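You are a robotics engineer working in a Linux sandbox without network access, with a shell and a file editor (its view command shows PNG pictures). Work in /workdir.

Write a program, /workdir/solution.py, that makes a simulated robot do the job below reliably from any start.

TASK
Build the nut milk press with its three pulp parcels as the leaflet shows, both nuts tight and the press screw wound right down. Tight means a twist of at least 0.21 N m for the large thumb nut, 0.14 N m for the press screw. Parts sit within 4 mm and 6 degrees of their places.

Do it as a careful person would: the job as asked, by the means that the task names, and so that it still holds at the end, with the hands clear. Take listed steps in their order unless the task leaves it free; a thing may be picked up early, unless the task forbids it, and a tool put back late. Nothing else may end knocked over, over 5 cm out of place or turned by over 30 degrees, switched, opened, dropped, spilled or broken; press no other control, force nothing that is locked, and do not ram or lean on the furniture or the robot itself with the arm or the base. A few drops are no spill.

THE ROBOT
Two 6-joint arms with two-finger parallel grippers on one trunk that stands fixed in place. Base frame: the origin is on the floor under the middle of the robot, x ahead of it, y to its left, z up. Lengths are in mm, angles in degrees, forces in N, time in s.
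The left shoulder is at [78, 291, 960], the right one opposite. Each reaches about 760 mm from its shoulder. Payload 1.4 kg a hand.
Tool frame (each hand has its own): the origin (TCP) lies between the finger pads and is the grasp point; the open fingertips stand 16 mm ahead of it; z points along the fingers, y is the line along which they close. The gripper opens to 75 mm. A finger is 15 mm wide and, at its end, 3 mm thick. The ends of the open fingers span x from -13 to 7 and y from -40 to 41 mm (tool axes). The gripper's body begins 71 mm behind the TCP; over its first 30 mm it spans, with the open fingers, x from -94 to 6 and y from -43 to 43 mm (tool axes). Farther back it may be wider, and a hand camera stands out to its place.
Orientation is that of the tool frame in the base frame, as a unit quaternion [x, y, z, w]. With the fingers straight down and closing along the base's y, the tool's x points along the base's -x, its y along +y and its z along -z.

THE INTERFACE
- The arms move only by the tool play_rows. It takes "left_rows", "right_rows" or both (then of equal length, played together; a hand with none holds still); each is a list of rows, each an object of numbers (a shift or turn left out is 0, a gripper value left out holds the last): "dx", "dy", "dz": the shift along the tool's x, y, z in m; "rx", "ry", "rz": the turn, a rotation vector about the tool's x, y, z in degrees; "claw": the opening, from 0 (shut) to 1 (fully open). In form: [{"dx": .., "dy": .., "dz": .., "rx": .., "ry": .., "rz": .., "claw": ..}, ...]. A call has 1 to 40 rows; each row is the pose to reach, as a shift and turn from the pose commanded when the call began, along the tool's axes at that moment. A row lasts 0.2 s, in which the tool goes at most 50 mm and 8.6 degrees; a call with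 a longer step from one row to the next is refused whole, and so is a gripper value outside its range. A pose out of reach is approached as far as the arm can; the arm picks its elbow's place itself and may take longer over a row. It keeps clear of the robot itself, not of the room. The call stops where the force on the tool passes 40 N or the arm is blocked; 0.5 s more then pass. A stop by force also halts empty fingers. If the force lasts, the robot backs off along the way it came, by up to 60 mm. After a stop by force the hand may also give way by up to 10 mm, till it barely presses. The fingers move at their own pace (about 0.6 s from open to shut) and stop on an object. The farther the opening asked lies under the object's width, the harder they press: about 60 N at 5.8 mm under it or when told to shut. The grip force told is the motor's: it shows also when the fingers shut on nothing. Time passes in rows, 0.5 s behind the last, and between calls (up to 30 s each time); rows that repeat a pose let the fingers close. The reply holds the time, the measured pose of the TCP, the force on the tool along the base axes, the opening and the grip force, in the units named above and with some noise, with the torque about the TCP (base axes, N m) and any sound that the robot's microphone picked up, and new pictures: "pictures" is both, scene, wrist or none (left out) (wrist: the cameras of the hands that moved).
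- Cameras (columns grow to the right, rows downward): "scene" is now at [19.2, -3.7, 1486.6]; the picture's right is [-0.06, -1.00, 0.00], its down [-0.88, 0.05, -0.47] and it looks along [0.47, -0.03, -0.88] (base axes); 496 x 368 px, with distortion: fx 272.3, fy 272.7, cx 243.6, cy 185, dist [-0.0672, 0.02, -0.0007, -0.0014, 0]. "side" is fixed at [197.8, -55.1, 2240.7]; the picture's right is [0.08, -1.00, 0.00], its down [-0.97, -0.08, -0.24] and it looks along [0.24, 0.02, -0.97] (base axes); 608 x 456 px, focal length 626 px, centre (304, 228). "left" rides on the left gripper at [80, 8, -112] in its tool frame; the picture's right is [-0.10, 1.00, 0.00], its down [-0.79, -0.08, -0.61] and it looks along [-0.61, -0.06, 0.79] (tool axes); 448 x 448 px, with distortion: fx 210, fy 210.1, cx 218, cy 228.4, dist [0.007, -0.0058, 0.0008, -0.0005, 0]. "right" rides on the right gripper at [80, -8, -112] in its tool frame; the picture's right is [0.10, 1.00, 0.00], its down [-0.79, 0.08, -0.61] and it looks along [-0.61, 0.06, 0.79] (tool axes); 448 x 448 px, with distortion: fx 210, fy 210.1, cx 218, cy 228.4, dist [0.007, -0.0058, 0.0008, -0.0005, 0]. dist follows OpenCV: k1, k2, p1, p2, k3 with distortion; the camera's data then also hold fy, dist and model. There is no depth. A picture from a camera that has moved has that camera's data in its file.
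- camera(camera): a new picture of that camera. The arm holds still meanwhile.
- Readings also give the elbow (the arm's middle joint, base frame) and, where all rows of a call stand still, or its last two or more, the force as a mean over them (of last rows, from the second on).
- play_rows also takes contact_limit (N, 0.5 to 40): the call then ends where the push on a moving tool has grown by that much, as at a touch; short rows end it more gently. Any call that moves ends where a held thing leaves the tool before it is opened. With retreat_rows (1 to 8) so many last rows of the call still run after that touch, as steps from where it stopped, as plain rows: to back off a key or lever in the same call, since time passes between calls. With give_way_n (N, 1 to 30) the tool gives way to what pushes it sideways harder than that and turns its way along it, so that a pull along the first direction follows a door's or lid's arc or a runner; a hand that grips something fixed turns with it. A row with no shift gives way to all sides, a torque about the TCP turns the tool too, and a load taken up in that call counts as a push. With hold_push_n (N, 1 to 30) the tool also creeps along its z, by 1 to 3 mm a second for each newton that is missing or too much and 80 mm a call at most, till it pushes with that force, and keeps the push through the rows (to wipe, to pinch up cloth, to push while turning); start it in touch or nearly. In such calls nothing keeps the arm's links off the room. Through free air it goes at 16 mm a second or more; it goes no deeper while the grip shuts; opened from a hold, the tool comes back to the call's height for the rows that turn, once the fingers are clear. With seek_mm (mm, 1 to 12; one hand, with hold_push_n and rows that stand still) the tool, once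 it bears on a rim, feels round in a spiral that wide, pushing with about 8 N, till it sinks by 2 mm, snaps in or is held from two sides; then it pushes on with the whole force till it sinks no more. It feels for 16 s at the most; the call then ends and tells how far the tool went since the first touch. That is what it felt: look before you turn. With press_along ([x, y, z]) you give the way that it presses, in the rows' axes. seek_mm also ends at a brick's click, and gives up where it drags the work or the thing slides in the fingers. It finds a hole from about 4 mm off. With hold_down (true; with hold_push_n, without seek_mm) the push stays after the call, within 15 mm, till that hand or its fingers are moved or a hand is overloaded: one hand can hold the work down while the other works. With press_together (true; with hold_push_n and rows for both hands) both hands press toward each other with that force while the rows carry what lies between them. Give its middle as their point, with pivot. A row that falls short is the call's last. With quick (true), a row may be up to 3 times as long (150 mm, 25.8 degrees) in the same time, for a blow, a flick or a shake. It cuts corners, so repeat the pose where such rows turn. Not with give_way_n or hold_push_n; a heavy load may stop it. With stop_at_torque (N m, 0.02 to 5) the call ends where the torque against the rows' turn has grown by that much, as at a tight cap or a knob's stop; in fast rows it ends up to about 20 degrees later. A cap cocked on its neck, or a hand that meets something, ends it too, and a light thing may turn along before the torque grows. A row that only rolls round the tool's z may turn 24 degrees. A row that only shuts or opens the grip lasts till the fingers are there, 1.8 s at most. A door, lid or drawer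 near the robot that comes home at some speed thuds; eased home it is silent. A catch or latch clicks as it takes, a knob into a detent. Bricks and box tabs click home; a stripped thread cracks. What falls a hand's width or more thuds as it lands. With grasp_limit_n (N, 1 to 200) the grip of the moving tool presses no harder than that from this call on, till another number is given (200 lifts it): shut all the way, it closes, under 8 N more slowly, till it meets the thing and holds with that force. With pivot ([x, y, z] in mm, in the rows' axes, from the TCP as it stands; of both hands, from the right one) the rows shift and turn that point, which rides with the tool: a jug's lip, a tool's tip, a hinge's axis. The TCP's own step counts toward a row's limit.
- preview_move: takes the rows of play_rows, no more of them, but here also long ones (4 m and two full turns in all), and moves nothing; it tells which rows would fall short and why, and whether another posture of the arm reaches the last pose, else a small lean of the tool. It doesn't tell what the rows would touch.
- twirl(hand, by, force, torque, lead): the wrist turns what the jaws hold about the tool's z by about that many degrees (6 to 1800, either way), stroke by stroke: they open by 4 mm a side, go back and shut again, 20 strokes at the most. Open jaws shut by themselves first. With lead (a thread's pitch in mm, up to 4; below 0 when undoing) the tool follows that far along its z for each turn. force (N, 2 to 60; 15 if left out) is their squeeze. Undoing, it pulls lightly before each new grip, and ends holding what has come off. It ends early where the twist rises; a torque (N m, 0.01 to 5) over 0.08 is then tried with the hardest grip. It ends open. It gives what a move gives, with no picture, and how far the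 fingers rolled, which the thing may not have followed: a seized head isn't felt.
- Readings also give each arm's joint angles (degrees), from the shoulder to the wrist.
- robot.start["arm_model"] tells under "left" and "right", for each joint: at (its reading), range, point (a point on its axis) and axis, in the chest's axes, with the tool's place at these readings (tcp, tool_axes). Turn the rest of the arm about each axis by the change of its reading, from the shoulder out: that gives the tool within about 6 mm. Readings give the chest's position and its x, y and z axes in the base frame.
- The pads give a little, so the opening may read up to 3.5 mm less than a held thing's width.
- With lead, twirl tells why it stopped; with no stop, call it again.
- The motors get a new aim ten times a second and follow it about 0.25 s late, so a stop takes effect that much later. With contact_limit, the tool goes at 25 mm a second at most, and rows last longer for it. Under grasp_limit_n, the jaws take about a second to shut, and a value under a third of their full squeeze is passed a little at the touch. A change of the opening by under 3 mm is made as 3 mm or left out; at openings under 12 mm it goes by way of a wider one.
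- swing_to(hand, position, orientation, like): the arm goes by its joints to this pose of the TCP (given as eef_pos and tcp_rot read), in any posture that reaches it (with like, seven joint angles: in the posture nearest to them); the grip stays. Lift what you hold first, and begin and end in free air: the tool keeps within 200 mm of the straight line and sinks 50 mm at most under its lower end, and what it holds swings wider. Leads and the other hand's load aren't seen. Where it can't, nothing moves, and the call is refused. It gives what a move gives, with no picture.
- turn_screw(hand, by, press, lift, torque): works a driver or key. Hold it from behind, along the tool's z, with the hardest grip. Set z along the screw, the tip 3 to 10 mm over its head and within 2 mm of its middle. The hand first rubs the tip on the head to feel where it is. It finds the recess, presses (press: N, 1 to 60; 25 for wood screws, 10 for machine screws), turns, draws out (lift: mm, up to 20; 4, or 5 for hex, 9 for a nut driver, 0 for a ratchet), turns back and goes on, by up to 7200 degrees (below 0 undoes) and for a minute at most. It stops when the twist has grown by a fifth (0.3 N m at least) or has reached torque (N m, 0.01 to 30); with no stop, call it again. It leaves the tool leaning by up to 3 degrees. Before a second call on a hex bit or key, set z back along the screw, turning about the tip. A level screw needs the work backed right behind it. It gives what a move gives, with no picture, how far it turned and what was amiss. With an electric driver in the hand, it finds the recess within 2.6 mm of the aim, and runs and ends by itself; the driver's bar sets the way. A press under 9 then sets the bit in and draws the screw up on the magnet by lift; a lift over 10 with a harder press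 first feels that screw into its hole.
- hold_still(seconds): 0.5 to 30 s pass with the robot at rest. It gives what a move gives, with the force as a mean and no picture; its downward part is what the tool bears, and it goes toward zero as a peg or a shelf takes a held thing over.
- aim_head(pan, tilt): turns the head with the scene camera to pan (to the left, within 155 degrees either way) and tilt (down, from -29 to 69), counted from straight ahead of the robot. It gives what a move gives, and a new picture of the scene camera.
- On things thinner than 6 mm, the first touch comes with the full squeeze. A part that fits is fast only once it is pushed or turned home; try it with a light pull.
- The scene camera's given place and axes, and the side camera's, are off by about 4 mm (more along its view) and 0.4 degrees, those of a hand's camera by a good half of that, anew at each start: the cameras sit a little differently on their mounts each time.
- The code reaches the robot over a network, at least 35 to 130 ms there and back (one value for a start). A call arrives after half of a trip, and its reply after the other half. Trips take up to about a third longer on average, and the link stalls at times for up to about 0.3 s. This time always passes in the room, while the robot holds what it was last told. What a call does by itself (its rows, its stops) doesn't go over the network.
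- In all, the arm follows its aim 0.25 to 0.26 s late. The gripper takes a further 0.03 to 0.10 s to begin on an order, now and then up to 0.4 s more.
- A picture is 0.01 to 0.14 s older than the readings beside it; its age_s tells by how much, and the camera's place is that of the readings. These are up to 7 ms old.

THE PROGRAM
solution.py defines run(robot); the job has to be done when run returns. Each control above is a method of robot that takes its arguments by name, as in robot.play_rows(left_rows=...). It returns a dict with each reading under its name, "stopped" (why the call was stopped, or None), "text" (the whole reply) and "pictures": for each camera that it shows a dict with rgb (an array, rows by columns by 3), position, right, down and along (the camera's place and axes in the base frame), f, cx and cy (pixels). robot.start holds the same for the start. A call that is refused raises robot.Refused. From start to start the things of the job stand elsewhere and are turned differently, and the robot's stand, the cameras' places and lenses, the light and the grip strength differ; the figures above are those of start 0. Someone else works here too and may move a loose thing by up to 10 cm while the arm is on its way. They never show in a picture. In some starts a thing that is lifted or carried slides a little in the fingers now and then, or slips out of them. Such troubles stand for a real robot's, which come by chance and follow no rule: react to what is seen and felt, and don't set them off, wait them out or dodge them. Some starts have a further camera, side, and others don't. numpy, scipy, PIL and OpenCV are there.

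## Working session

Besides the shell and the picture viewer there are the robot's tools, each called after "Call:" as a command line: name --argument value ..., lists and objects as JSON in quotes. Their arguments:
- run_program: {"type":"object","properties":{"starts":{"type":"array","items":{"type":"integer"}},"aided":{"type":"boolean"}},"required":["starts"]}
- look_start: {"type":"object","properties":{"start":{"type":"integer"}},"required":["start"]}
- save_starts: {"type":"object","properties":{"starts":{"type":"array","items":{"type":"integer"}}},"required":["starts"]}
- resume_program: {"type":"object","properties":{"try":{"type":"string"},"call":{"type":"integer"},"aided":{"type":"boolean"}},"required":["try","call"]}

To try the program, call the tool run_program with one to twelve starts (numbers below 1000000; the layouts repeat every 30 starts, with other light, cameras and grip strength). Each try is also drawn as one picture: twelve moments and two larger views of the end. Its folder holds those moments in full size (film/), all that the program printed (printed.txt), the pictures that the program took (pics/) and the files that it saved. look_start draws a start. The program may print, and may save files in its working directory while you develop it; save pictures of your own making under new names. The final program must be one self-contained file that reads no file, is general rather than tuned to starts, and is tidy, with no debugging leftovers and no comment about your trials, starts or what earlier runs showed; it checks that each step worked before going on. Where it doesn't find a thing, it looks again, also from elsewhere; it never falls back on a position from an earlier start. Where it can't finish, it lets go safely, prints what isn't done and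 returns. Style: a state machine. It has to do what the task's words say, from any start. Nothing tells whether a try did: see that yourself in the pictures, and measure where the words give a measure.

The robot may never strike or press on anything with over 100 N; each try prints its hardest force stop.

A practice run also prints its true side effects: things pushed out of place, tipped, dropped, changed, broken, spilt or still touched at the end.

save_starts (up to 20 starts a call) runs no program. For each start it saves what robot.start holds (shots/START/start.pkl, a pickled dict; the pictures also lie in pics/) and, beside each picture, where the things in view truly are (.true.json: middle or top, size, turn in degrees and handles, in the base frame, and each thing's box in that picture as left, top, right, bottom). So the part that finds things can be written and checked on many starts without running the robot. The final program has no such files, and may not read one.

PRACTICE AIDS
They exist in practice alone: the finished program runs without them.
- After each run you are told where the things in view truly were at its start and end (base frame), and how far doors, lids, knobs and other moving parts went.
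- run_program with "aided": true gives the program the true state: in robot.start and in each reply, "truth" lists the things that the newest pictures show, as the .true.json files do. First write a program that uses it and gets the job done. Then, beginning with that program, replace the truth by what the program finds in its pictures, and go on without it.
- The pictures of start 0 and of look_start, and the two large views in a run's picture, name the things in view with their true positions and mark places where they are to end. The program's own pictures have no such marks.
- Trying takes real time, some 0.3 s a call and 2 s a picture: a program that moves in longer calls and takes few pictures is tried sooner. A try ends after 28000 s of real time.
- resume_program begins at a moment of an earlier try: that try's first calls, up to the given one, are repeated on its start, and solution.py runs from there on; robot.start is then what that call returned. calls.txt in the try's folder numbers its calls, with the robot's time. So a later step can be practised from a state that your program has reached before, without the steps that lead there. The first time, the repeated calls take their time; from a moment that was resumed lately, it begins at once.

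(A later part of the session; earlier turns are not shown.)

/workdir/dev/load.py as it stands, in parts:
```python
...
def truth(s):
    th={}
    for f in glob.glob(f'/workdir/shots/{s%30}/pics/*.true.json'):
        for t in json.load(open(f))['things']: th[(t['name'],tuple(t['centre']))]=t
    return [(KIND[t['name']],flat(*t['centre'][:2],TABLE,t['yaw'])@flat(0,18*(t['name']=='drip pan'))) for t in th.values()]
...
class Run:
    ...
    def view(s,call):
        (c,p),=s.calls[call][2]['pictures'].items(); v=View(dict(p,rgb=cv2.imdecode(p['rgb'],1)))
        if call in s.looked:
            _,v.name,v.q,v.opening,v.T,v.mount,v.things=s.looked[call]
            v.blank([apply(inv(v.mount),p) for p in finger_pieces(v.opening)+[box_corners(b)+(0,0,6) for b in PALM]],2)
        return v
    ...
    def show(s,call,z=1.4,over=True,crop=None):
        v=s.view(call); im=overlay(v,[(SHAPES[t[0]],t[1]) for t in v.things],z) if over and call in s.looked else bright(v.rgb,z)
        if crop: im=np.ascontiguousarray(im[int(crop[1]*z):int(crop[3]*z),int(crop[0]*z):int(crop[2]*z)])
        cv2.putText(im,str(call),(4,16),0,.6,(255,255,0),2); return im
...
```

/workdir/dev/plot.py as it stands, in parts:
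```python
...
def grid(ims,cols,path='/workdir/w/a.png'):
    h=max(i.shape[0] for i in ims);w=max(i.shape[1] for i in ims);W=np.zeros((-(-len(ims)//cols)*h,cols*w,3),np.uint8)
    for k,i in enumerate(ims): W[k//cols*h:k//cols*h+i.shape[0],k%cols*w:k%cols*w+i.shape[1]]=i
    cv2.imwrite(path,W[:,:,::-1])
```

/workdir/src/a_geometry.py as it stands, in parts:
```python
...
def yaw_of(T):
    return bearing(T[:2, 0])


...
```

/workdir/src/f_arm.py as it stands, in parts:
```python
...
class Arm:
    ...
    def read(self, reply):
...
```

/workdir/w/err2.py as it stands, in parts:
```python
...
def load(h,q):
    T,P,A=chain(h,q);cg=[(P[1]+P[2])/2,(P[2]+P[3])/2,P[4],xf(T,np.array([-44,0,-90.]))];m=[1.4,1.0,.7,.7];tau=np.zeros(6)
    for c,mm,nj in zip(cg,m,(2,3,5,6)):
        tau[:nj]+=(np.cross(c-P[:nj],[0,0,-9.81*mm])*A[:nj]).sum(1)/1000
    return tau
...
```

```bash
cd /workdir; cat src/i_haul.py
```

```text
# ------------------------------------------------------------------ bringing the base and far parts within reach

# Here complex numbers stand for points on the table and for turns.
POSTS = np.array([-POST_X, POST_X]) + 1j * POST_Y
BASE_MIDDLE, BASE_GYRATION = 10j, 130.0


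def planar(T):
    return complex(*T[:2, 3]), np.exp(1j * np.radians(yaw_of(T)))


def on_table(place, turn=1):
    return flat(place.real, place.imag, TABLE, np.angle(turn, deg=True))


def post_at(T, post):
    place, turn = planar(T)
    return place + turn * POSTS[post]


def slide(place, turn, pin, step, middle=BASE_MIDDLE, gyration=BASE_GYRATION):
    """Where a thing gets to when its point pin is drawn by a short step."""
    lever = turn * (pin - middle)
    turned = turn * np.exp(1j * (np.conj(lever) * step).imag / (gyration ** 2 + np.abs(lever) ** 2))
    return place + step + (turn - turned) * pin, turned


def dragged(T, pin, shift, *drag):
    """The poses that a thing goes through while its point pin is drawn straight by shift."""
    n, state, poses = int(abs(shift) / 15) + 1, planar(T), []
    for _ in range(n):
        state = slide(*state, pin, shift / n, *drag)
        poses.append(on_table(*state))
    return poses


def cells(points):
    return tuple(index.T for index in Chart.cell(np.stack([points.real, points.imag], -1)))


class Sweep:
    """Tells, by one bit for each, which other things a sliding thing comes within a margin of."""

    def __init__(self, world, thing, margin):
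        self.outline = thing.shape.outline
        self.things = [other for other in world.known if other is not thing and other not in world.press]
        self.bits = np.zeros(Chart.CELLS, np.int32)
        place, turn = planar(thing.T)
        for i, other in enumerate(self.things):
            room = distances(~covered([other.shape.footprint(other.T)]))
            self.bits |= (room < np.clip(room[cells(place + turn * self.outline)].min() - 4, -1, margin)) << i

    def cells(self, places, turns):
        return cells(places[:, None] + turns[:, None] * self.outline)

    def hits(self, cells):
        return np.bitwise_or.reduce(self.bits[cells], axis=1)

    def each(self, hits):
        return (hits[:, None] >> np.arange(len(self.things))) & 1

    def touched(self, poses):
        """The things that are met at these poses, each with the number of the first such pose."""
        hits = self.each(self.hits(self.cells(*np.array([planar(T) for T in poses]).T)))
        return dict(sorted(((thing, hit.argmax()) for thing, hit in zip(self.things, hits.T) if hit.any()), key=lambda item: item[1]))


class Site:
    """Plans how the left arm draws the base by its posts to where it can work on it."""
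    POST, STEP = (a.ravel() for a in np.meshgrid([0, 1], np.r_[40 * 1j ** (np.arange(12) / 3), 18 * 1j ** (np.arange(6) / 1.5)]))

    def __init__(self, world, arm):
        self.world, self.root = world, complex(*arm.root[:2])
        self.sweep, self.wide = Sweep(world, world.base, 12), Sweep(world, world.base, 26)
        self.blocked = ~world.table & (Chart.GRID[:, 0] > 500).reshape(Chart.CELLS)
        kinds = np.array([thing.kind for thing in self.sweep.things])
        self.holder, self.delicate = kinds == 'holder', (kinds == 'holder') | (kinds == 'screw')
        self.reach = max(r for r in range(300, 400, 2) if r == 300 or arm.solve(arm.station(r, 10, TABLE + STUD_Z + 25)) is not None)
        self.prices = np.array([2.5 if thing.kind == 'screw' else 0.5 + thing.shape.size[0] / 300
                                + max(0, abs(planar(thing.T)[0] - self.root) - 500) / 100 for thing in self.sweep.things])

    def last_cost(self, place, turn):
        """What speaks against leaving the base so: above all, the hand has to stand upright over both posts."""
        posts = np.array([place + turn * post - self.root for post in POSTS])
        skew = wrap(np.angle(turn / posts.mean(0), deg=True) - 90, 180)
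        far, near = np.maximum(np.abs(posts).max(0) - self.reach + 14, 0), np.maximum(310 - np.abs(posts.mean(0)), 0)
        overhang = self.world.near_edge - (place[:, None] + turn[:, None] * self.sweep.outline).real.min(1)
        return ((far / 12) ** 2 + (near / 15) ** 2 + (skew / 14) ** 4 + (np.angle(place - self.root, deg=True) / 25) ** 2
                + np.maximum(overhang - 20, 0) / 40 + (self.brink(place, turn) / 10) ** 2)

    def brink(self, place, turn):
        return np.maximum(self.world.near_edge + 65 - (place + turn * BASE_MIDDLE).real, 0)

    def advance(self, nodes, numbers):
        """The nodes that follow by one step."""
        old = np.repeat(nodes, len(self.POST))
        new, step = old.copy(), np.tile(self.STEP, len(nodes))
        new['post'], new['parent'] = np.tile(self.POST, len(nodes)), np.repeat(numbers, len(self.POST))
        new['place'], new['turn'] = place, turn = slide(old['place'], old['turn'], POSTS[new['post']], step)
        post, outline = place + turn * POSTS[new['post']], self.sweep.cells(place, turn)
        new['hits'] |= self.sweep.hits(outline)
        hit, reach = self.sweep.each(new['hits'] & ~old['hits']), np.abs(post - self.root)
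        new['cost'] += (np.abs(step) / 150 + 0.03 + (new['post'] != old['post']) + 1.5 * np.abs(turn - old['turn']) + hit @ self.prices
                        + 0.4 * self.wide.each(self.wide.hits(outline)) @ self.delicate + np.maximum(reach - 620, 0) / 40)
        return new[(hit @ self.holder == 0) & (reach > 325) & (post.imag < self.world.wall - 130) & ~self.blocked[outline].any(1)
                   & (self.brink(place, turn) < np.maximum(20, self.brink(old['place'], old['turn'])))
                   & ((turn / planar(self.world.base.T)[1]).real > 0.3)]

    def plan(self, post=-1):
        """A* over the base's poses; gives the steps, each as the post drawn and the pose reached."""
        nodes = np.array([(*planar(self.world.base.T), post, 0, 0, -1)],
                         [('place', complex), ('turn', complex), ('post', int), ('hits', int), ('cost', float), ('parent', int)])
        waiting, seen = np.array([0]), np.full((80, 120, 64, 2), np.inf)
        best, best_cost = 0, self.last_cost(nodes['place'], nodes['turn'])[0]
        while len(waiting):
            bound = nodes['cost'][waiting] + np.maximum(np.abs(nodes['place'][waiting] - self.root) - 330, 0) / 100
            if bound.min() + 0.3 > best_cost:
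                break
            now, waiting = waiting[bound < bound.min() + 0.3], waiting[bound >= bound.min() + 0.3]
            new = self.advance(nodes[now], now)
            new = new[np.argsort(new['cost'])]
            keys = np.ravel_multi_index(np.int32([new['place'].real / 16, new['place'].imag / 16 + 60, np.angle(new['turn']) * 10 + 32,
                                                  new['post']]), seen.shape, mode='clip')
            keys, first = np.unique(keys, return_index=True)
            better = new['cost'][first] < seen.flat[keys] - 0.3
            new = new[first[better]]
            seen.flat[keys[better]] = new['cost']
            total = new['cost'] + self.last_cost(new['place'], new['turn'])
            if len(new) and total.min() < best_cost:
                best, best_cost = len(nodes) + total.argmin(), total.min()
            nodes, waiting = np.concatenate([nodes, new]), np.r_[waiting, len(nodes) + np.arange(len(new))]
        if self.last_cost(nodes['place'][[best]], nodes['turn'][[best]]) > 20:
            raise Trouble('no way to bring the base within reach')
        steps = []
        while best:
            steps.insert(0, (nodes['post'][best], on_table(nodes['place'][best], nodes['turn'][best])))
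            best = nodes['parent'][best]
        return steps

    def in_the_way(self, steps):
        return self.sweep.touched([T for _, T in steps])

    def clear_part(self, steps, tolerated):
        """The steps up to the first that meets a thing which isn't tolerated."""
        return steps and steps[:min([n for thing, n in self.in_the_way(steps).items() if thing not in tolerated], default=None)]


def first_leg(steps):
    """The poses up to the first change of post."""
    return [T for _, T in takewhile(lambda step: step[0] == steps[0][0], steps)]


def post_grip(arm, point, height, tilt):
    return tool((point.real, point.imag, TABLE + height), bearing((point.real, point.imag) - arm.root[:2]), tilt)


def choose_post_grip(world, arm, post, poses):
    """The height and tilt at which the arm can hold the post through the most of these poses of the base."""
    scenes = [(post_at(T, post), Obstacles(world, world.press, [(world.base.shape, T)])) for T in [world.base.T] + poses]
    found = []
    for height in (85, 95, 110, 125):
        for tilt in range(45, 75, 5):
            postures = []
            for point, obstacles in scenes:
                q = arm.solve(post_grip(arm, point, height, tilt), 3)
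                if q is None or not obstacles.allow(arm, q, 44, EASY):
                    break
                postures.append(q)
            if len(postures) > 1:
                found.append((max(map(strain, postures)) + height / 4 + abs(tilt - 58) / 5 - 20 * len(postures), height, tilt))
    if not found:
        raise Trouble('no grip on the post')
    return min(found)[1:]


def hook_pose(arm, point, tilt, roll):
    """The pose in which the side of the shut fingers lies on this point, their tips beyond it."""
    T = tool(point, bearing(point - arm.root), tilt, roll)
    return T @ flat(3, 4.8 * np.sign(T[2, 1]), -6)


def choose_drag(world, arms, thing):
    """How to draw a far part nearer by its far edge: the arm, its pose, the shift, and the part's poses on the way."""
    obstacles, sweep, found = Obstacles(world, [thing]), Sweep(world, thing, 6), []
    length, width = thing.shape.size[:2]
    top = thing.shape.boxes[0][2, 1] if thing.shape.boxes else thing.shape.size[2]
    for arm in arms:
        outward = inv(thing.T)[:3, :3] @ rot('z', bearing(thing.T[:3, 3] - arm.root))[:, 0]
        pins = [outward * length / 2]
        if thing.shape.period:
            pins = [np.array([x, np.sign(outward[1]) * width / 2, 0]) for x in np.linspace(-1, 1, 7) * (length / 2 - 14)]
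        for pin in pins:
            point = apply(thing.T, pin + (0, 0, top))
            hooks = [hook_pose(arm, point, tilt, roll) for tilt in range(30, 64, 4) for roll in (-90, 90, -60, 60)]
            hook = next((T for T in hooks if arm.solve(T, 2) is not None and arm.solve(raised(T, 30)) is not None
                         and obstacles.allow(arm, arm.solve(T), 0)), None)
            for veer in (0, -20, 20, -40, 40) if hook is not None else ():
                for far in (50, 90):
                    shift = rot('z', bearing(arm.root - point) + veer)[:, 0] * far
                    poses = [thing.T] + dragged(thing.T, complex(*pin[:2]), complex(*shift[:2]), 0, 0.3 * np.hypot(length, width))
                    blocking, end = sweep.touched(poses), arm.solve(shifted(hook, shift))
                    if end is not None and obstacles.allow(arm, end, 0):
                        cost = (180 - tilt_of(hook)) / 4 + abs(veer) / 10 - far / 20 + 8 * len(blocking) + strain(arm.solve(hook)) / 2
                        found.append((cost, arm, hook, shift, poses, list(blocking)))
    return min(found, key=lambda each: each[0])[1:] if found else None


def choose_move(world, arms, thing, wanted, kept=()):
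    """The arm, grasp, start and free spot for moving a part to where the left arm has one of the wanted grasps."""
    kind, obstacles, found = thing.kind, Obstacles(world, [thing]), []
    places, room, spare = Floor(world, [thing], kept).spots(kind)
    for arm in [thing.arm] if thing.arm else arms:
        picks = {arm.grasp: (0, None)} if thing.arm else options(arm, obstacles, GRASPS[kind], turns(kind, thing.T), HOVER)
        reach = [np.linalg.norm(places[:, :2, 3] - each.root[:2], axis=1) for each in (arms[0], arm)]
        price = (np.linalg.norm(places[:, :2, 3] - thing.place[:2, 3], axis=1) / 40
                 + (spare / 1.5 if kept and thing.shape.size[0] > 200 else np.maximum(0, 36 - room))
                 + np.maximum(0, reach[0] - 430) / 8 + np.maximum(0, 250 - reach[0]) / 4 + np.maximum(0, reach[1] - 480) / 12)
        for each, r in zip((arms[0], arm), reach) if thing.shape.period else ():
            price += np.maximum(0, r - 430) * np.abs(((places[:, :2, 3] - each.root[:2]) * places[:, :2, 1]).sum(1)) / r / 5
        tried, feasible = [], 0
        for i in np.argsort(price) if picks else ():
            if any(np.all(np.less(gap(places[i], T), (28, 20))) for T in tried):
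                continue
            tried.append(places[i])
            ends = turns(kind, places[i])
            puts = options(arm, obstacles, picks, ends, HOVER, most=2)
            if puts:
                later = options(arms[0], obstacles, wanted, ends, HOVER, most=1)
                grasp = min(puts, key=lambda grasp: puts[grasp][0] + picks[grasp][0])
                cost = price[i] + (puts[grasp][0] + picks[grasp][0]) / 3 + sum(wanted[each][0] + later[each][0] for each in later) / 2
                found.append((cost + 60 * (not later), arm, grasp, picks[grasp][1], puts[grasp][1]))
                feasible += bool(later)
            if feasible >= 10 or len(tried) >= 250:
                break
    return min(found, key=lambda each: each[0]) if found else None
```

```bash
cd /workdir; for s in 90 91 92 93 94 95 96 97 98 99 100 101; do echo "== $s: $(grep -E 'Trouble|Step|END|Error' runs/020_start$s/printed.txt | sed -e 's/Trouble: //; s/Step \([0-9]*\) done.*/S\1/; s/the //g' | tr '\n' ';' | cut -c1-520)"; done
```

```text
== 90: <32> rack has been moved;<203> S1;<238> S2;<315> S3;<356> jaws missed short rack;<395> S4;<457> S5;<510> S6;<573> S7;<653> rack does not sit;<674> jaws missed rack;<737> S8;<801> S9;<801> no way for left arm;<807> no way for left arm;<812> no way for left arm;<817> no way for left arm;<822> no way for left arm;<827> no way for left arm;<832> no way for left arm;<837> no way for left arm;END 9;
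== 91: <211> cup does not sit;<264> cup does not sit;<285> left arm was stopped: stopped in row 5 (left hand): held thing left tool; commanded pose is now measured one;<345> cup is nowhere to be seen;<405> cup is nowhere to be seen;<465> cup is nowhere to be seen;<525> cup is nowhere to be seen;<585> cup is nowhere to be seen;END 0;
== 92: <208> S1;<239> S2;<282> pan does not sit;<298> left arm was stopped: stopped in row 4 (left hand): held thing left tool; commanded pose is now measured one;<360> pan is nowhere to be seen;<420> pan is nowhere to be seen;<480> pan is nowhere to be seen;<540> pan is nowhere to be seen;<600> pan is nowhere to be seen;<660> pan is nowhere to be seen;END 2;
== 93: <257> S1;<294> S2;<356> S3;<414> S4;<417> parcel has been moved;<482> S5;<525> S6;<578> S7;<581> left arm does not reach along a line;<626> S8;<681> S9;<730> S10;<764> S11;<802> S12;<861> S13;<861> no way to take collar;<867> no way to take collar;<872> no way to take collar;<877> no way to take collar;<882> no way to take collar;<887> no way to take collar;<892> no way to take collar;<897> no way to take collar;END 13;
== 94: <91> left arm was stopped: stopped in row 6 (left hand): held thing left tool; commanded pose is now measured one;<239> S1;<270> sieve does not sit;<310> sieve does not sit;<354> sieve does not sit;<396> sieve does not sit;<438> sieve does not sit;<483> sieve does not sit;<524> sieve does not sit;<564> sieve does not sit;END 1;
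== 95: <45> left arm was stopped: stopped in row 7 (left hand): held thing left tool; commanded pose is now measured one;<110> board has been moved;<224> bar has been moved;<253> bar has been moved;<261> bar has been moved;<269> bar has been moved;<277> bar has been moved;<285> bar has been moved;END 0;
== 96: <32> rack has been moved;<82> bar has been moved;<90> bar has been moved;<98> bar has been moved;<106> bar has been moved;<287> S1;<328> S2;<407> pan does not sit;<469> S3;<517> jaws missed short rack;<526> right arm was stopped: stopped in row 20 (right hand): arm was blocked; commanded pose is now measured one;<529> right arm does not reach along a line;<552> jaws missed short rack;<560> short rack has been moved;<584> jaws missed short rack;<592> right arm was stopped: stopped in row 20 (right hand): arm was blo
== 97: <32> rack has been moved;<56> jaws missed rack;<320> cup does not sit;<370> S1;<408> S2;<475> S3;<609> short rack does not go in;<612> out of left arm's reach;<614> out of left arm's reach;<616> out of left arm's reach;<618> out of left arm's reach;<620> out of left arm's reach;<622> out of left arm's reach;<624> out of left arm's reach;END 3;
== 98: <174> left arm was stopped: stopped in row 21 (left hand): force on tool passed its limit at 40 N (readings are from after stop); commanded pose is now measured one;<247> cup does not sit;<289> cup does not sit;<397> cup does not sit;<418> left arm was stopped: stopped in row 8 (left hand): held thing left tool; commanded pose is now measured one;<480> cup is nowhere to be seen;<540> cup is nowhere to be seen;<600> cup is nowhere to be seen;END 0;
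== 99: <45> jaws missed board;<113> bar has been moved;<237> left arm was stopped: None;<241> left arm was stopped: None;<244> left arm was stopped: None;<262> left arm was stopped: None;<266> left arm was stopped: None;<280> left arm was stopped: None;END 0;
== 100: <218> S1;<277> S2;<351> S3;<412> S4;<448> S5;<487> rack does not sit;<503> jaws missed rack;<522> left arm does not reach along a line;<523> left arm does not reach along a line;<524> left arm does not reach along a line;<525> left arm does not reach along a line;<526> left arm does not reach along a line;<527> left arm does not reach along a line;END 5;
== 101: <115> jaws missed board;<234> S1;<245> left arm was stopped: stopped in row 6 (left hand): held thing left tool; commanded pose is now measured one;<253> sieve has been moved;<292> S2;<394> S3;<462> S4;<514> parcel sits askew;<532> parcel has been moved;<607> parcel has been moved;<680> parcel has been moved;<754> parcel has been moved;<827> parcel has been moved;<901> parcel has been moved;<976> parcel has been moved;END 4;
```

```bash
cd /workdir; grep -n -B3 -A1 "has been moved" runs/020_start9[056]/trace.txt | grep -E "confirm|moved|shift|take" | cut -c1-150 | sed 's/runs.020_start//' | head -50; cat src/d_wfind.py | sed -n 1,139p | grep -n "def settle" -A32
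```

```text
90/trace.txt-8-   shift rack left 83.23 tilt 45 0 0 [722.6 367.3] 5.21 [466. 546.] 15.00
90/trace.txt-9-   confirm rack 0.48 False 77.27
90/trace.txt:10:Trouble: the rack has been moved
95/trace.txt-23-   shift board left 45.36 tilt 0 0 0 [528.4 529.6] -87.79 [284. 658.] 90.00
95/trace.txt-24-   confirm board 0.61 True 0.00
95/trace.txt:25:Trouble: the board has been moved
95/trace.txt-54-   shift bar left 116.39 tilt 22 0 0 [306.3 401.4] 76.80 [438. 686.] 90.00
95/trace.txt-55-   confirm bar 0.84 False 15.71
95/trace.txt:56:Trouble: the bar has been moved
95/trace.txt-74-   shift bar left 199.43 tilt 38 0 0 [305.4 402.3] 76.59 [620. 574.] 0.00
95/trace.txt-75-   confirm bar 0.83 False 16.11
95/trace.txt:76:Trouble: the bar has been moved
95/trace.txt-83-   shift bar left 185.63 tilt 38 0 0 [304.9 399.7] 77.05 [592. 602.] 30.00
95/trace.txt-84-   confirm bar 0.83 False 16.58
95/trace.txt:85:Trouble: the bar has been moved
95/trace.txt-92-   shift bar left 185.69 tilt 38 0 0 [304.9 399.8] 77.09 [592. 602.] 30.00
95/trace.txt-93-   confirm bar 0.83 False 17.66
95/trace.txt:94:Trouble: the bar has been moved
95/trace.txt-101-   shift bar left 185.69 tilt 38 0 0 [304.9 399.7] 77.09 [592. 602.] 30.00
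95/trace.txt-102-   confirm bar 0.82 False 17.44
95/trace.txt:103:Trouble: the bar has been moved
95/trace.txt-110-   shift bar left 185.69 tilt 38 0 0 [304.9 399.7] 77.08 [592. 602.] 30.00
95/trace.txt-111-   confirm bar 0.83 False 15.67
95/trace.txt:112:Trouble: the bar has been moved
96/trace.txt-8-   shift rack left 53.59 tilt -8 -10 0 [592.9 396. ] 88.93 [340. 630.] 90.00
96/trace.txt-9-   confirm rack 0.20 False 90.17
96/trace.txt:10:Trouble: the rack has been moved
96/trace.txt-39-   shift bar left 110.28 tilt 22 0 0 [410.1 376.2] 89.35 [ 396. -168.] -75.00
96/trace.txt-40-   confirm bar 0.84 False 22.48
96/trace.txt:41:Trouble: the bar has been moved
96/trace.txt-48-   shift bar left 110.26 tilt 22 0 0 [410.  377.5] 89.38 [ 396. -168.] -75.00
96/trace.txt-49-   confirm bar 0.84 False 21.61
96/trace.txt:50:Trouble: the bar has been moved
96/trace.txt-57-   shift bar left 110.33 tilt 22 0 0 [409.9 377.6] 89.46 [ 396. -168.] -75.00
96/trace.txt-58-   confirm bar 0.84 False 21.69
96/trace.txt:59:Trouble: the bar has been moved
96/trace.txt-66-   shift bar left 110.34 tilt 22 0 0 [410.  377.7] 89.47 [ 396. -168.] -75.00
96/trace.txt-67-   confirm bar 0.84 False 21.37
96/trace.txt:68:Trouble: the bar has been moved
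96/trace.txt-332-   shift short rack right 86.18 tilt 22 -50 0 [ 591.  -330.3] -66.77 [508. 112.] 45.00
96/trace.txt-334-   confirm short rack 0.62 True 0.00
96/trace.txt:335:Trouble: the short rack has been moved
126:def settle(view, shape, T, sigmas, blockers):
127-    """Lays a part's edges on those in the picture; gives how well and how closely they match, and the pose."""
128-    prior = np.diag(np.square(np.multiply(sigmas, [1, 1, 1, 1, 1, 1 if shape.period else 1e-3])))
129-    for spread in (None, 1.6, 1.2, 0.9, 0.8):
130-        edges = Edges(view, shape, T, [(shape, T)] + blockers)
131-        if len(edges) < 8:
132-            return 0, 0, T
133-        uv, _, moves = edges.linearise(inv(view.T) @ T)
134-        if spread is None:
135-            T = T @ twist(best_shift(view, uv, edges.normals, moves, prior))
136-        else:
137-            offsets, trust = edges.match(uv, spread)
138-            T = T @ twist(np.linalg.solve(np.linalg.inv(prior) + moves.T @ (moves * trust[:, None]), moves.T @ (trust * offsets)))
139-    return trust.mean(), np.mean(trust * np.exp(-offsets ** 2)), T
```

```bash
cd /workdir; cat > w/t.py <<'E'
exec(open('/workdir/dev/load.py').read())
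r=Run('020_start96'); a=r.show(82,1.5)
r2=Run('020_start95'); b=r2.show(110,1.5)
grid([a,b],2)
print([(t[0],t[1][:2,3],yaw_of(t[1]),t[2]) for t in r.view(82).things if t[0]=='bar'])
print([(k,T[:2,3],yaw_of(T)) for k,T in truth(6) if k=='bar'])
E
python w/t.py; sed -n 1,125p src/d_wfind.py
```

```text
[('bar', array([409.89, 376.13]), np.float64(89.43014515364477), np.float64(0.8411623804303185))]
[('bar', array([398., 375.]), np.float64(-90.0))]


# ------------------------------------------------------------------ finding parts by colour and outline

class Look:
    """How many there are of a part, its outline at some height, and its tint against the table's."""

    def __init__(self, count, length, width, height, tint, spread):
        self.count, self.length, self.width, self.height = count, length, width, height
        self.tint, self.spread = np.float32(tint), np.float32(spread)


BEECH = (0.38, 0.67, 0.06), (0.4, 0.2, 0.07)
WALNUT = (-0.25, 0.55, -0.01), (0.35, 0.2, 0.06)
BRASS = (-0.1, 1.2, 0.3), (0.7, 0.5, 0.12)
STEEL = (0.55, 0.1, 0.01), (0.5, 0.12, 0.06)
LOOKS = {                               # large ones first; a width of 0 stands for a round part
    'base': Look(1, 240, 195, 20, (0, 0.81, 0.06), (0.6, 0.2, 0.08)),
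    'rack': Look(2, 226, 56, 6, *BEECH),
    'board': Look(1, 226, 56, 8, *WALNUT),
    'bar': Look(1, 232, 34, 10, (0.04, 0.08, 0.28), (0.4, 0.15, 0.1)),
    'short rack': Look(1, 128, 56, 7, *BEECH),
    'parcel': Look(3, 100, 52, 12, (0.8, 0.16, 0.02), (0.22, 0.12, 0.06)),
    'pan': Look(1, 140, 96, 8, (0.43, 0.17, 0.04), (0.25, 0.1, 0.05)),
    'sieve': Look(1, 57, 0, 15, *BRASS),
    'cup': Look(1, 55, 0, 18, *STEEL),
    'block': Look(1, 36, 0, 10, (0.15, 0.8, -0.26), (0.45, 0.35, 0.1)),
    'screw': Look(1, 46, 0, 47, *WALNUT),
    'holder': Look(1, 38, 0, 18, (0.3, 0.72, 0.06), (0.5, 0.2, 0.07)),
    'nut': Look(2, 30, 0, 10, *BRASS),
    'collar': Look(2, 22, 0, 5, *STEEL),
}


class Chart:
    """A view redrawn from above, as lightness, warmth and greenness against those of the table."""
    CELL, CORNER, CELLS = 2.5, np.array([170.0, -600.0]), (330, 640)
    GRID = CORNER + CELL * np.stack(np.meshgrid(*map(np.arange, CELLS), indexing='ij'), 2).reshape(-1, 2)
    AXES = np.float32([[1 / 3, 1, -0.5], [1 / 3, 0, 1], [1 / 3, -1, -0.5]])

    def __init__(self, view, table=None):
        self.view, self.tints = view, np.log(view.smooth + 6) @ self.AXES
        tints, seen = self.layer(0)
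        middle = (np.abs(self.GRID - (500, 200)) < (230, 500)).all(1).reshape(self.CELLS)
        grey = seen & (middle if table is None else table) & (np.abs(tints[..., 1:] - (0.07, 0.02)) < (0.25, 0.08)).all(2)
        self.usable = grey.sum() > 300
        if self.usable:
            self.tints -= np.percentile(tints[grey], 40, axis=0).astype(np.float32)
            for _ in range(3):
                weight = np.exp(-0.5 * np.square(self.tints / np.float32([0.16, 0.09, 0.05])).sum(2)) * view.free
                sums = cv2.resize(np.dstack([self.tints * weight[..., None], weight]), None, fx=0.125, fy=0.125, interpolation=cv2.INTER_AREA)
                sums = cv2.resize(cv2.GaussianBlur(sums, (0, 0), 2.5), weight.shape[::-1])
                self.tints -= sums[..., :3] / (sums[..., 3:] + 0.03)

    def layer(self, height):
        uv = self.view.pixels(np.c_[self.GRID, np.full(len(self.GRID), TABLE + height)]).reshape(*self.CELLS, 2).astype(np.float32)
        return cv2.remap(self.tints, uv, None, cv2.INTER_LINEAR), self.view.shows(uv)

    @classmethod
    def cell(cls, xy):
        return tuple(np.clip(np.round((xy - cls.CORNER) / cls.CELL), 0, np.subtract(cls.CELLS, 1)).astype(int).T)

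    @staticmethod
    def bare(tints):
        lightness = np.where(tints[..., 0] > 0, 0.13, 0.3)
        return np.exp(-0.5 * ((tints[..., 0] / lightness) ** 2 + (tints[..., 1] / 0.12) ** 2 + (tints[..., 2] / 0.06) ** 2))

    def table(self):
        """The free cells of the table's top, and the outline of those that the leaflet covers."""
        tints, seen = self.layer(0)
        bare, spans = (self.bare(tints) > 0.6) & seen, []
        i, j = self.cell(np.array([550.0, 200.0]))
        for share, middle in ((bare[:, j - 200:j + 220].mean(1), i), (bare[i - 80:i + 100].mean(0), j)):
            off = np.nonzero(np.r_[0, cv2.dilate(share, np.ones((5, 1))).ravel()[1:-1], 0] < 0.07)[0]
            spans.append(slice(off[off < middle - 40].max() + 3, off[off > middle + 100].min() - 2))
        top = np.zeros(self.CELLS, np.uint8)
        top[tuple(spans)] = 1
        white = cv2.morphologyEx(top * (self.likeness(LOOKS['parcel'], tints) > 0.4), cv2.MORPH_OPEN, np.ones((2, 2)))
        outline = max(cv2.findContours(white, cv2.RETR_EXTERNAL, cv2.CHAIN_APPROX_SIMPLE)[0], key=cv2.contourArea)
        leaflet = [cv2.convexHull(outline)] if cv2.contourArea(outline) * self.CELL ** 2 > 8000 else []
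        cv2.fillPoly(top, leaflet, 0)
        return top > 0, [self.CORNER + self.CELL * hull[:, 0, ::-1] for hull in leaflet]

    @staticmethod
    def likeness(look, tints):
        return np.exp(-0.5 * np.square((tints - look.tint) / look.spread).sum(-1))

    def stencil(self, look, yaw):
        """Weights that average over a part's outline, and against that over a band round it."""
        n = int((np.hypot(look.length, look.width) / 2 + 16) / self.CELL)
        x, y = np.moveaxis(np.abs(np.stack(np.mgrid[-n:n + 1, -n:n + 1], 2) * self.CELL @ rot('z', yaw)[:2, :2]), 2, 0)
        out = np.maximum(x - look.length / 2, y - look.width / 2) if look.width else np.hypot(x, y) - look.length / 2
        inside, band = np.clip(0.5 - out / 3, 0, 1), (out > 4) & (out < 13)
        return np.float32(inside / inside.sum() - band / band.sum()) / 2

    def candidates(self, kind, allowed, taken):
        """Scores (1 at best) and poses at which the part may lie, the best first."""
        look = LOOKS[kind]
        tints, seen = self.layer(look.height)
        like, bare = self.likeness(look, tints), self.bare(tints)
        vote = np.float32((like - bare) / (like + bare + 0.06) * seen)
        for corners in taken:
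            eye = self.view.T[:3, 3]
            xy = eye[:2] + (corners - eye)[:, :2] * ((eye[2] - TABLE - look.height) / np.maximum(eye[2] - corners[:, 2:], 20))
            cv2.fillConvexPoly(vote, cv2.convexHull(np.int32((xy - self.CORNER) / self.CELL + 0.5)[:, ::-1].copy()), -0.4)
        yaws = np.arange(0, 180, 180 if not look.width else 5 if look.length > 200 else 10)
        scores = np.array([cv2.filter2D(vote, -1, self.stencil(look, yaw), borderType=cv2.BORDER_CONSTANT) for yaw in yaws])
        score = scores.max(0) * allowed
        peaks = (score > 0.3) & (score == cv2.dilate(score, np.ones((2 * int((look.width or look.length) / 2 / self.CELL) + 1,) * 2)))
        found = []
        for i, j in sorted(np.argwhere(peaks), key=lambda peak: -score[tuple(peak)])[:look.count + 4]:
            T = flat(*(self.CORNER + self.CELL * np.array([i, j])), TABLE, yaws[scores[:, i, j].argmax()])
            found.append((score[i, j] * self.tint_fit(kind, T) ** 0.5, T))
        return found

    def tint_fit(self, kind, T):
        """How well the colour at T suits the part (0 to 1)."""
        look = LOOKS[kind]
        x, y = np.mgrid[-1:1:9j, -1:1:9j].reshape(2, -1) * 0.42
        inside = np.hypot(x, y) < 0.45
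        uv = self.view.pixels(apply(T, np.c_[x * look.length, y * (look.width or look.length), 0 * x + look.height][inside]))
        tints = cv2.remap(self.tints, uv[None].astype(np.float32), None, cv2.INTER_LINEAR)[0][self.view.shows(uv)]
        return np.percentile(self.likeness(look, tints) * (1 - self.bare(tints)), 70) if len(tints) else 0.0
```

View /workdir/w/a.png

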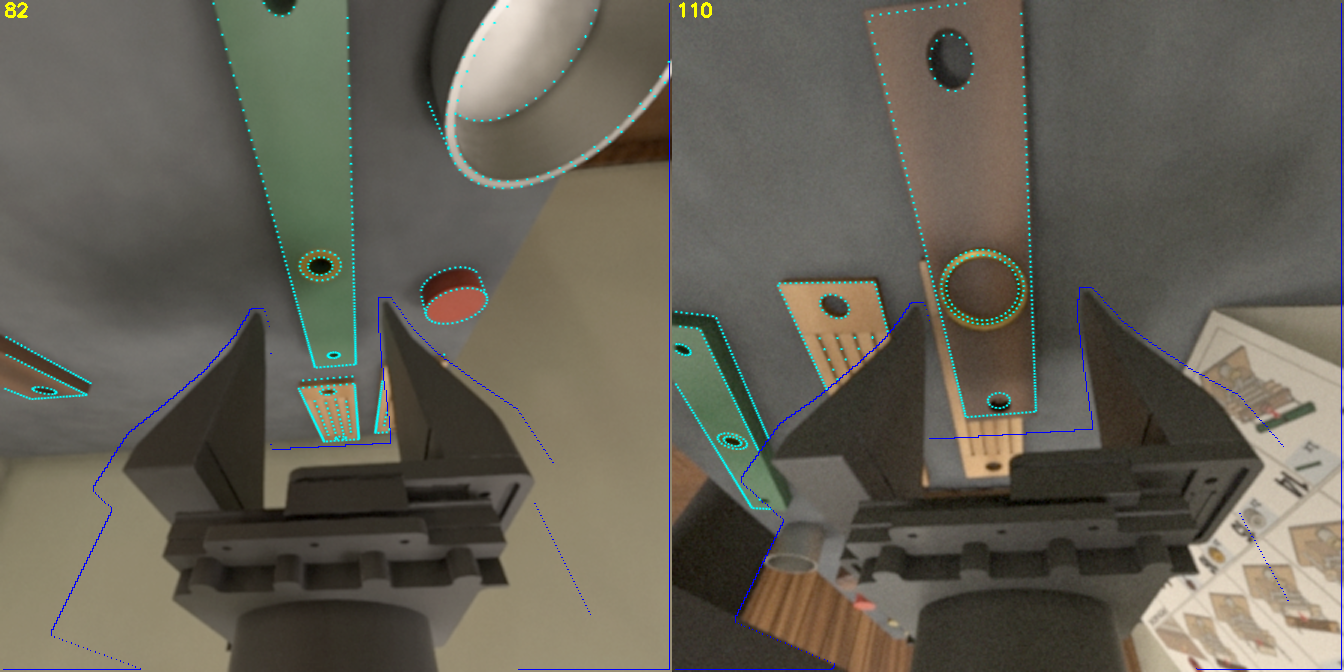

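```bash
cd /workdir; for s in 94 95 97 99 101 90 96; do grep -B7 -E "left the tool|jaws missed" runs/020_start$s/trace.txt | grep -v -E "^\[|~|plan|base" | cut -c1-130 | sed "s/^/$s /" | head -24; done
```

```text
94    shift bar left 41.88 tilt 0 0 0 [341.3 483.8] 83.86 [354. 644.] 90.00
94    confirm bar 0.84 False 0.00
94      trim [3.6 5.7 4.7 3.4] 2.07
94      trim [0.8] 0.81
94    at grasp [ 0.2  0.6  0.5 -0.2  0.1 -0. ]
94    closed 33.80 50.70
94 Trouble: the left arm was stopped: stopped in row 6 (left hand): the held thing left the tool; the commanded pose is now the measu
95    shift board left 86.09 tilt 22 0 0 [592.  438.3] 89.93 [284. 686.] -90.00
95    confirm board 0.81 False 0.00
95      trim [3.8 2.9 2.9 2.8] 2.07
95      trim [1.5] 1.47
95    at grasp [ 0.4  0.  -1.4 -0.  -0.   0.1]
95    closed 45.50 60.30
95    lifted 0.80 [ 0.6 -0.8  0.4  0.1 -0.   0. ] z 32.66
95 Trouble: the left arm was stopped: stopped in row 7 (left hand): the held thing left the tool; the commanded pose is now the measu
97    shift rack left 68.42 tilt 30 -10 0 [592.4 434.8] -93.16 [340. 602.] 90.00
97    confirm rack 0.66 False 13.72
97      trim [48.  15.4  4.5  2.6] 1.75
97      trim [12.8 13.  13.  13.2] 13.16
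97    at grasp [-8.4 -4.2 -9.2  1.  -0.6 -0.6]
97    closed 0.00 38.60
97 Trouble: the jaws missed the rack
99    shift board left 135.57 tilt 22 0 0 [597.3 468.9] 89.61 [368. 700.] -15.00
99    confirm board 0.81 False 0.00
99      trim [6.4 2.6 2. ] 2.00
99      trim [11.8 11.6 12.  11.7] 11.74
99    at grasp [-7.6  0.4 -8.9 -0.3 -1.2  0.2]
99    closed 0.00 43.00
99 Trouble: the jaws missed the board
101    shift board left 105.17 tilt 30 0 0 [642.8 362. ] 94.76 [396. 630.] 0.00
101    confirm board 0.81 False 0.00
101      trim [5.7 4.  2.2] 2.15
101      trim [2.2 2.6 2.5 2.2] 2.27
101    at grasp [-1.9  0.8 -0.9 -0.1 -0.3  0.1]
101    closed 0.00 44.90
101 Trouble: the jaws missed the board
101 --
101    take tilt 0 0 0 [275.2 -74.9] -60.00
101    confirm sieve 0.83 True 0.00
101      trim [4.4 3.1 2.5] 2.50
101      trim [2.9 1.1] 1.06
101    at grasp [-0.4  0.6  0.8  0.1  0.  -0.1]
101    closed 55.00 17.00
101 Trouble: the left arm was stopped: stopped in row 6 (left hand): the held thing left the tool; the commanded pose is now the measu
90    take tilt 8 0 0 [484.   -1.4] 29.31
90    confirm short rack 0.79 False 0.00
90      trim [7.2 4.4 3.1 3.9] 9.80
90      trim [2.  9.2 4.2 2.2] 15.14
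90    at grasp [ -7.2  -7.1 -11.3   1.7  -0.8  -0.5]
90    closed 0.00 42.10
90 Trouble: the jaws missed the short rack
90 --
90    take tilt 8 -10 0 [427.3 318.6] 91.61
90      trim [2.3] 2.32
90      trim [2.9 3.7 3.8 6.3] 4.19
90    at grasp [ 0.4  3.3  2.6 -0.7  0.   0. ]
90    closed 22.20 60.00
90 Trouble: the jaws missed the rack
96    shift short rack right 80.04 tilt 30 -15 0 [ 597.8 -330.7] 111.71 [508. 112.] 45.00
96    confirm short rack 0.78 False 0.00
96      trim [14.2  5.8 11.6 19.4] 11.80
96      trim [28.3 20.5 25.8 23.4] 26.54
96    at grasp [-15.9   6.2 -20.3  -1.8  -1.4   1.2]
96    closed 0.00 41.60
96 Trouble: the jaws missed the short rack
96 --
96    at grasp [-22.1   0.3 -22.9  -0.   -1.9  -0.4]
96    closed 0.00 41.70
96 Trouble: the jaws missed the short rack
96 --
96    at grasp [-11.    5.1 -16.8  -1.3  -0.6   0.8]
96    closed 0.00 26.70
96 Trouble: the jaws missed the short rack
```

```bash
cd /workdir; cat src/b_kinematics.py; cat > w/t.py <<'E'
exec(open('/workdir/dev/load.py').read())
for n,a,b in (('99',31,43),('101',100,113),('90',340,354)):
    r=Run('020_start'+n); print(n)
    for c in range(a,b):
        if c in r.sent:
            name,aims,q,P,_,who=r.sent[c]; rep=r.calls[c][2]; print(c,who[:12],'aim',aims[-1][:4].round(1),'q',q[:4].round(1),P[:3,3].round(0),rep[name+'_force'],rep[name+'_joint angles'][2])
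E
python w/t.py
```

```text
# ------------------------------------------------------------------ arm kinematics

UPPER_ARM, FOREARM, WRIST_LINK = 264.0, np.array([245.0, 0.0, 60.0]), 74.0
SHOULDER = np.array([20.0, 0.0, 0.0])
WRIST_TO_TCP = np.array([44.0, 0.0, 166.3])
JOINT_LOW = np.array([-135.0, -85, 25, -86, -86, -116])
JOINT_HIGH = np.array([135.0, 115, 172, 85.7, 86, 116])
STIFFNESS = np.radians([80.0, 80, 80, 10, 10, 10])            # N m per degree
FRICTION = np.array([0.35, 1.6, 1.0, 1.25, 1.15, 0.8])        # how far each joint trails its aim
SAG = np.array([0.0, -0.25, -0.3, 0.0, 0.0, 0.0])
PLAY = np.array([0.11, 0, 0, 0, 0.05, 0])                     # half the slack between a motor and its link
STILL = np.array([0.03, 0.03, 0.03, 0.05, 0.06, 0.12])        # steps too small to bother a joint with


def chain(root, q):
    """The tool pose, and a point on and the direction of each joint's axis."""
    R = rot('z', q[0])
    points, axes = [root, root + R @ SHOULDER], [R[:, 2]] + 3 * [R[:, 1]]
    R = R @ rot('y', q[1])
    points.append(points[-1] + UPPER_ARM * R[:, 2])
    R = R @ rot('y', q[2] - 90)
    points.append(points[-1] + R @ FOREARM)
    R = R @ rot('y', q[3] - 90)
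    points += 2 * [points[-1] - WRIST_LINK * R[:, 2]]
    axes.append(R[:, 0])
    R = R @ rot('x', q[4]) @ DOWN @ rot('z', q[5])
    axes.append(R[:, 2])
    return pose(R, points[-1] + R @ WRIST_TO_TCP), np.array(points), np.array(axes)


def forward(root, q):
    return chain(root, q)[0]


def jacobian(root, q):
    """Tool shift (m) and turn (rad) for one radian of each joint."""
    T, points, axes = chain(root, q)
    return np.vstack([np.cross(axes, T[:3, 3] - points).T / 1000, axes.T])


def inverse(root, T):
    """Joint angles of the elbow-up posture; None beyond the arm's length."""
    wrist = T[:3, 3] - T[:3, :3] @ WRIST_TO_TCP - root
    swing = bearing(wrist)
    R = rot('z', -swing) @ T[:3, :3]
    side = np.degrees(np.arcsin(np.clip(R[1, 2], -1, 1)))
    pitch = np.degrees(np.arctan2(-R[0, 2], -R[2, 2]))
    roll = bearing(((rot('y', pitch) @ rot('x', side) @ DOWN).T @ R)[:, 0])
    out = np.hypot(wrist[0], wrist[1]) - SHOULDER[0] + WRIST_LINK * np.sin(np.radians(pitch))
    up = wrist[2] + WRIST_LINK * np.cos(np.radians(pitch))
    lower = np.linalg.norm(FOREARM)
    cosine = (out ** 2 + up ** 2 - UPPER_ARM ** 2 - lower ** 2) / (2 * UPPER_ARM * lower)
    if abs(cosine) > 1:
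        return None
    bend = np.arccos(cosine)
    lift = np.degrees(np.arctan2(out, up) - np.arctan2(lower * np.sin(bend), UPPER_ARM + lower * cosine))
    elbow = np.degrees(bend + np.arctan2(FOREARM[2], FOREARM[0]))
    return np.array([swing, lift, elbow, pitch + 180 - lift - elbow, side, roll])


def room_of(q):
    """How far each joint is from its limits. A stretched arm is unsteady with the wrist bent right down."""
    return np.minimum(q - JOINT_LOW, JOINT_HIGH - q - (0, 0, 0, 0.12 * max(0, 55 - q[2]), 0, 0))


def within_limits(q, margin=0.0):
    return q is not None and room_of(q).min() >= margin
99
31 follow<trave aim [17.  73.4 29.5 57.8] q [17.4 73.2 26.6 59.9] [602. 470. 818.] [2.7, 2.5, 1.4] 0.0
33 follow<pick aim [18.  74.6 36.8 52.8] q [17.6 72.4 38.1 54.4] [585. 467. 778.] [-12.4, -4.8, 2.3] 0.0
34 pulse<trim aim [17.5 73.2 35.8 54.2] q [17.6 72.  38.8 53. ] [589. 467. 780.] [-4.0, -0.6, -0.7] 0.0
35 pulse<trim aim [17.5 73.2 35.8 54.2] q [17.6 72.5 37.8 53.5] [589. 467. 779.] [-9.0, -3.4, 0.3] 0.0
36 follow<pick aim [17.5 75.3 36.2 50.9] q [17.6 73.5 36.3 52.9] [595. 469. 778.] [-12.9, -4.9, 2.8] 0.0
37 pulse<trim aim [17.5 73.9 37.  52.2] q [17.6 73.1 37.  52.5] [595. 469. 778.] [-6.1, -2.6, 2.1] 0.0
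38 pulse<trim aim [17.5 73.9 37.  52.2] q [17.6 73.5 36.3 52.8] [595. 469. 778.] [-9.3, -3.0, 1.4] 0.0
39 pulse<trim aim [17.5 73.9 37.  52.2] q [17.6 72.9 37.5 52.2] [595. 469. 779.] [-3.4, 0.4, 2.7] 0.0
40 pulse<trim aim [17.5 73.9 37.  52.2] q [17.6 72.8 37.6 52.1] [594. 469. 779.] [-0.3, -0.3, 2.8] 0.0
41 relax<pick aim [17.5 72.6 37.4 52. ] q [17.6 72.8 37.6 52.1] [595. 469. 779.] [1.3, 0.3, 0.1] 0.0
42 grip<pick aim [17.5 72.6 37.4 52. ] q [17.6 72.6 37.6 52.3] [594. 469. 780.] [1.5, 0.7, 0.2] 0.0
101
101 follow<trave aim [ 5.5 66.4 45.7 39.7] q [ 5.3 64.8 46.6 40.9] [636. 368. 811.] [-8.1, -0.5, 1.0] 0.0
103 follow<pick aim [ 4.3 68.2 50.5 35. ] q [ 4.9 66.5 49.2 36.6] [637. 360. 784.] [0.9, 0.8, 2.4] 0.0
104 pulse<trim aim [ 4.9 66.6 49.7 36. ] q [ 4.9 66.7 49.4 36.2] [637. 361. 782.] [0.8, 0.2, 0.3] 0.0
105 pulse<trim aim [ 4.9 66.6 49.7 36. ] q [ 4.9 66.6 49.9 35.8] [636. 362. 780.] [-0.8, -0.8, -0.3] 0.0
106 follow<pick aim [ 4.9 69.2 51.3 33.2] q [ 4.9 67.5 50.5 34.6] [635. 361. 769.] [-2.0, -0.7, 2.0] 0.0
107 pulse<trim aim [ 4.9 67.6 50.4 34.3] q [ 4.9 67.6 50.5 34.2] [636. 361. 769.] [-0.5, 0.1, 0.0] 0.0
108 pulse<trim aim [ 4.9 67.6 50.4 34.3] q [ 4.9 67.7 50.3 34.4] [636. 362. 769.] [-2.8, 0.4, 0.4] 0.0
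109 pulse<trim aim [ 4.9 67.6 50.4 34.3] q [ 4.9 67.7 50.4 34.4] [636. 362. 769.] [-3.5, -0.6, 0.2] 0.0
110 pulse<trim aim [ 4.9 67.6 50.4 34.3] q [ 4.9 67.7 50.4 34.4] [636. 362. 769.] [-5.2, -0.7, 0.5] 0.0
111 relax<pick aim [ 4.9 67.6 50.2 34.3] q [ 4.9 67.6 50.5 34.3] [636. 362. 769.] [-0.4, 0.4, -0.4] 0.0
112 grip<pick aim [ 4.9 67.6 50.2 34.3] q [ 4.9 67.4 50.4 34.9] [635. 362. 771.] [-3.9, -0.5, 1.2] 0.0
90
340 follow<trave aim [-33.7  72.   32.5  69. ] q [-33.8  70.2  33.3  68.8] [488. -11. 806.] [-10.2, 6.8, 0.1] 0.0
342 follow<pick aim [-32.7  73.5  37.7  65. ] q [-33.   72.3  37.9  65.6] [480.   1. 767.] [-4.6, 2.6, 0.7] 0.0
343 pulse<trim aim [-33.   72.1  36.6  66.1] q [-33.   72.2  36.6  65.8] [485.  -2. 774.] [1.6, -0.5, 0.0] 0.0
344 pulse<trim aim [-33.   72.1  36.6  66.1] q [-33.   72.2  36.7  66.2] [483.  -1. 773.] [3.0, -2.3, -0.1] 0.0
345 pulse<trim aim [-33.   72.1  36.6  66.1] q [-33.   72.2  37.   65.4] [485.  -2. 772.] [3.9, -2.4, -0.6] 0.0
346 pulse<trim aim [-33.   72.1  36.6  66.1] q [-33.   72.   35.6  66.2] [488.  -4. 780.] [-5.2, 3.3, -0.8] 0.0
347 follow<pick aim [-33.3  74.3  38.9  62.8] q [-33.1  73.2  38.2  63.7] [483.  -2. 759.] [3.0, 0.0, 2.0] 0.0
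348 pulse<trim aim [-33.   72.9  38.1  63.8] q [-33.1  72.9  37.1  63.9] [487.  -5. 765.] [-7.7, 4.1, 0.0] 0.0
349 pulse<trim aim [-33.   72.9  38.1  63.7] q [-33.1  73.1  37.9  63.4] [485.  -3. 760.] [2.5, -1.8, -0.4] 0.0
350 pulse<trim aim [-33.   72.9  38.1  63.7] q [-33.1  72.5  39.3  63.3] [482.  -1. 760.] [-8.0, 5.4, -0.7] 0.0
351 pulse<trim aim [-33.   72.9  38.1  63.7] q [-33.1  72.6  36.5  64.1] [489.  -6. 771.] [0.3, -0.2, 0.4] 0.0
352 relax<pick aim [-32.8  72.5  36.1  64.2] q [-33.1  72.4  34.   64.7] [497. -11. 784.] [-3.2, 1.4, 1.5] 0.0
353 grip<pick aim [-32.8  72.5  36.1  64.2] q [-33.1  72.5  35.8  64.8] [490.  -6. 774.] [4.1, -3.1, 1.0] 0.0
```

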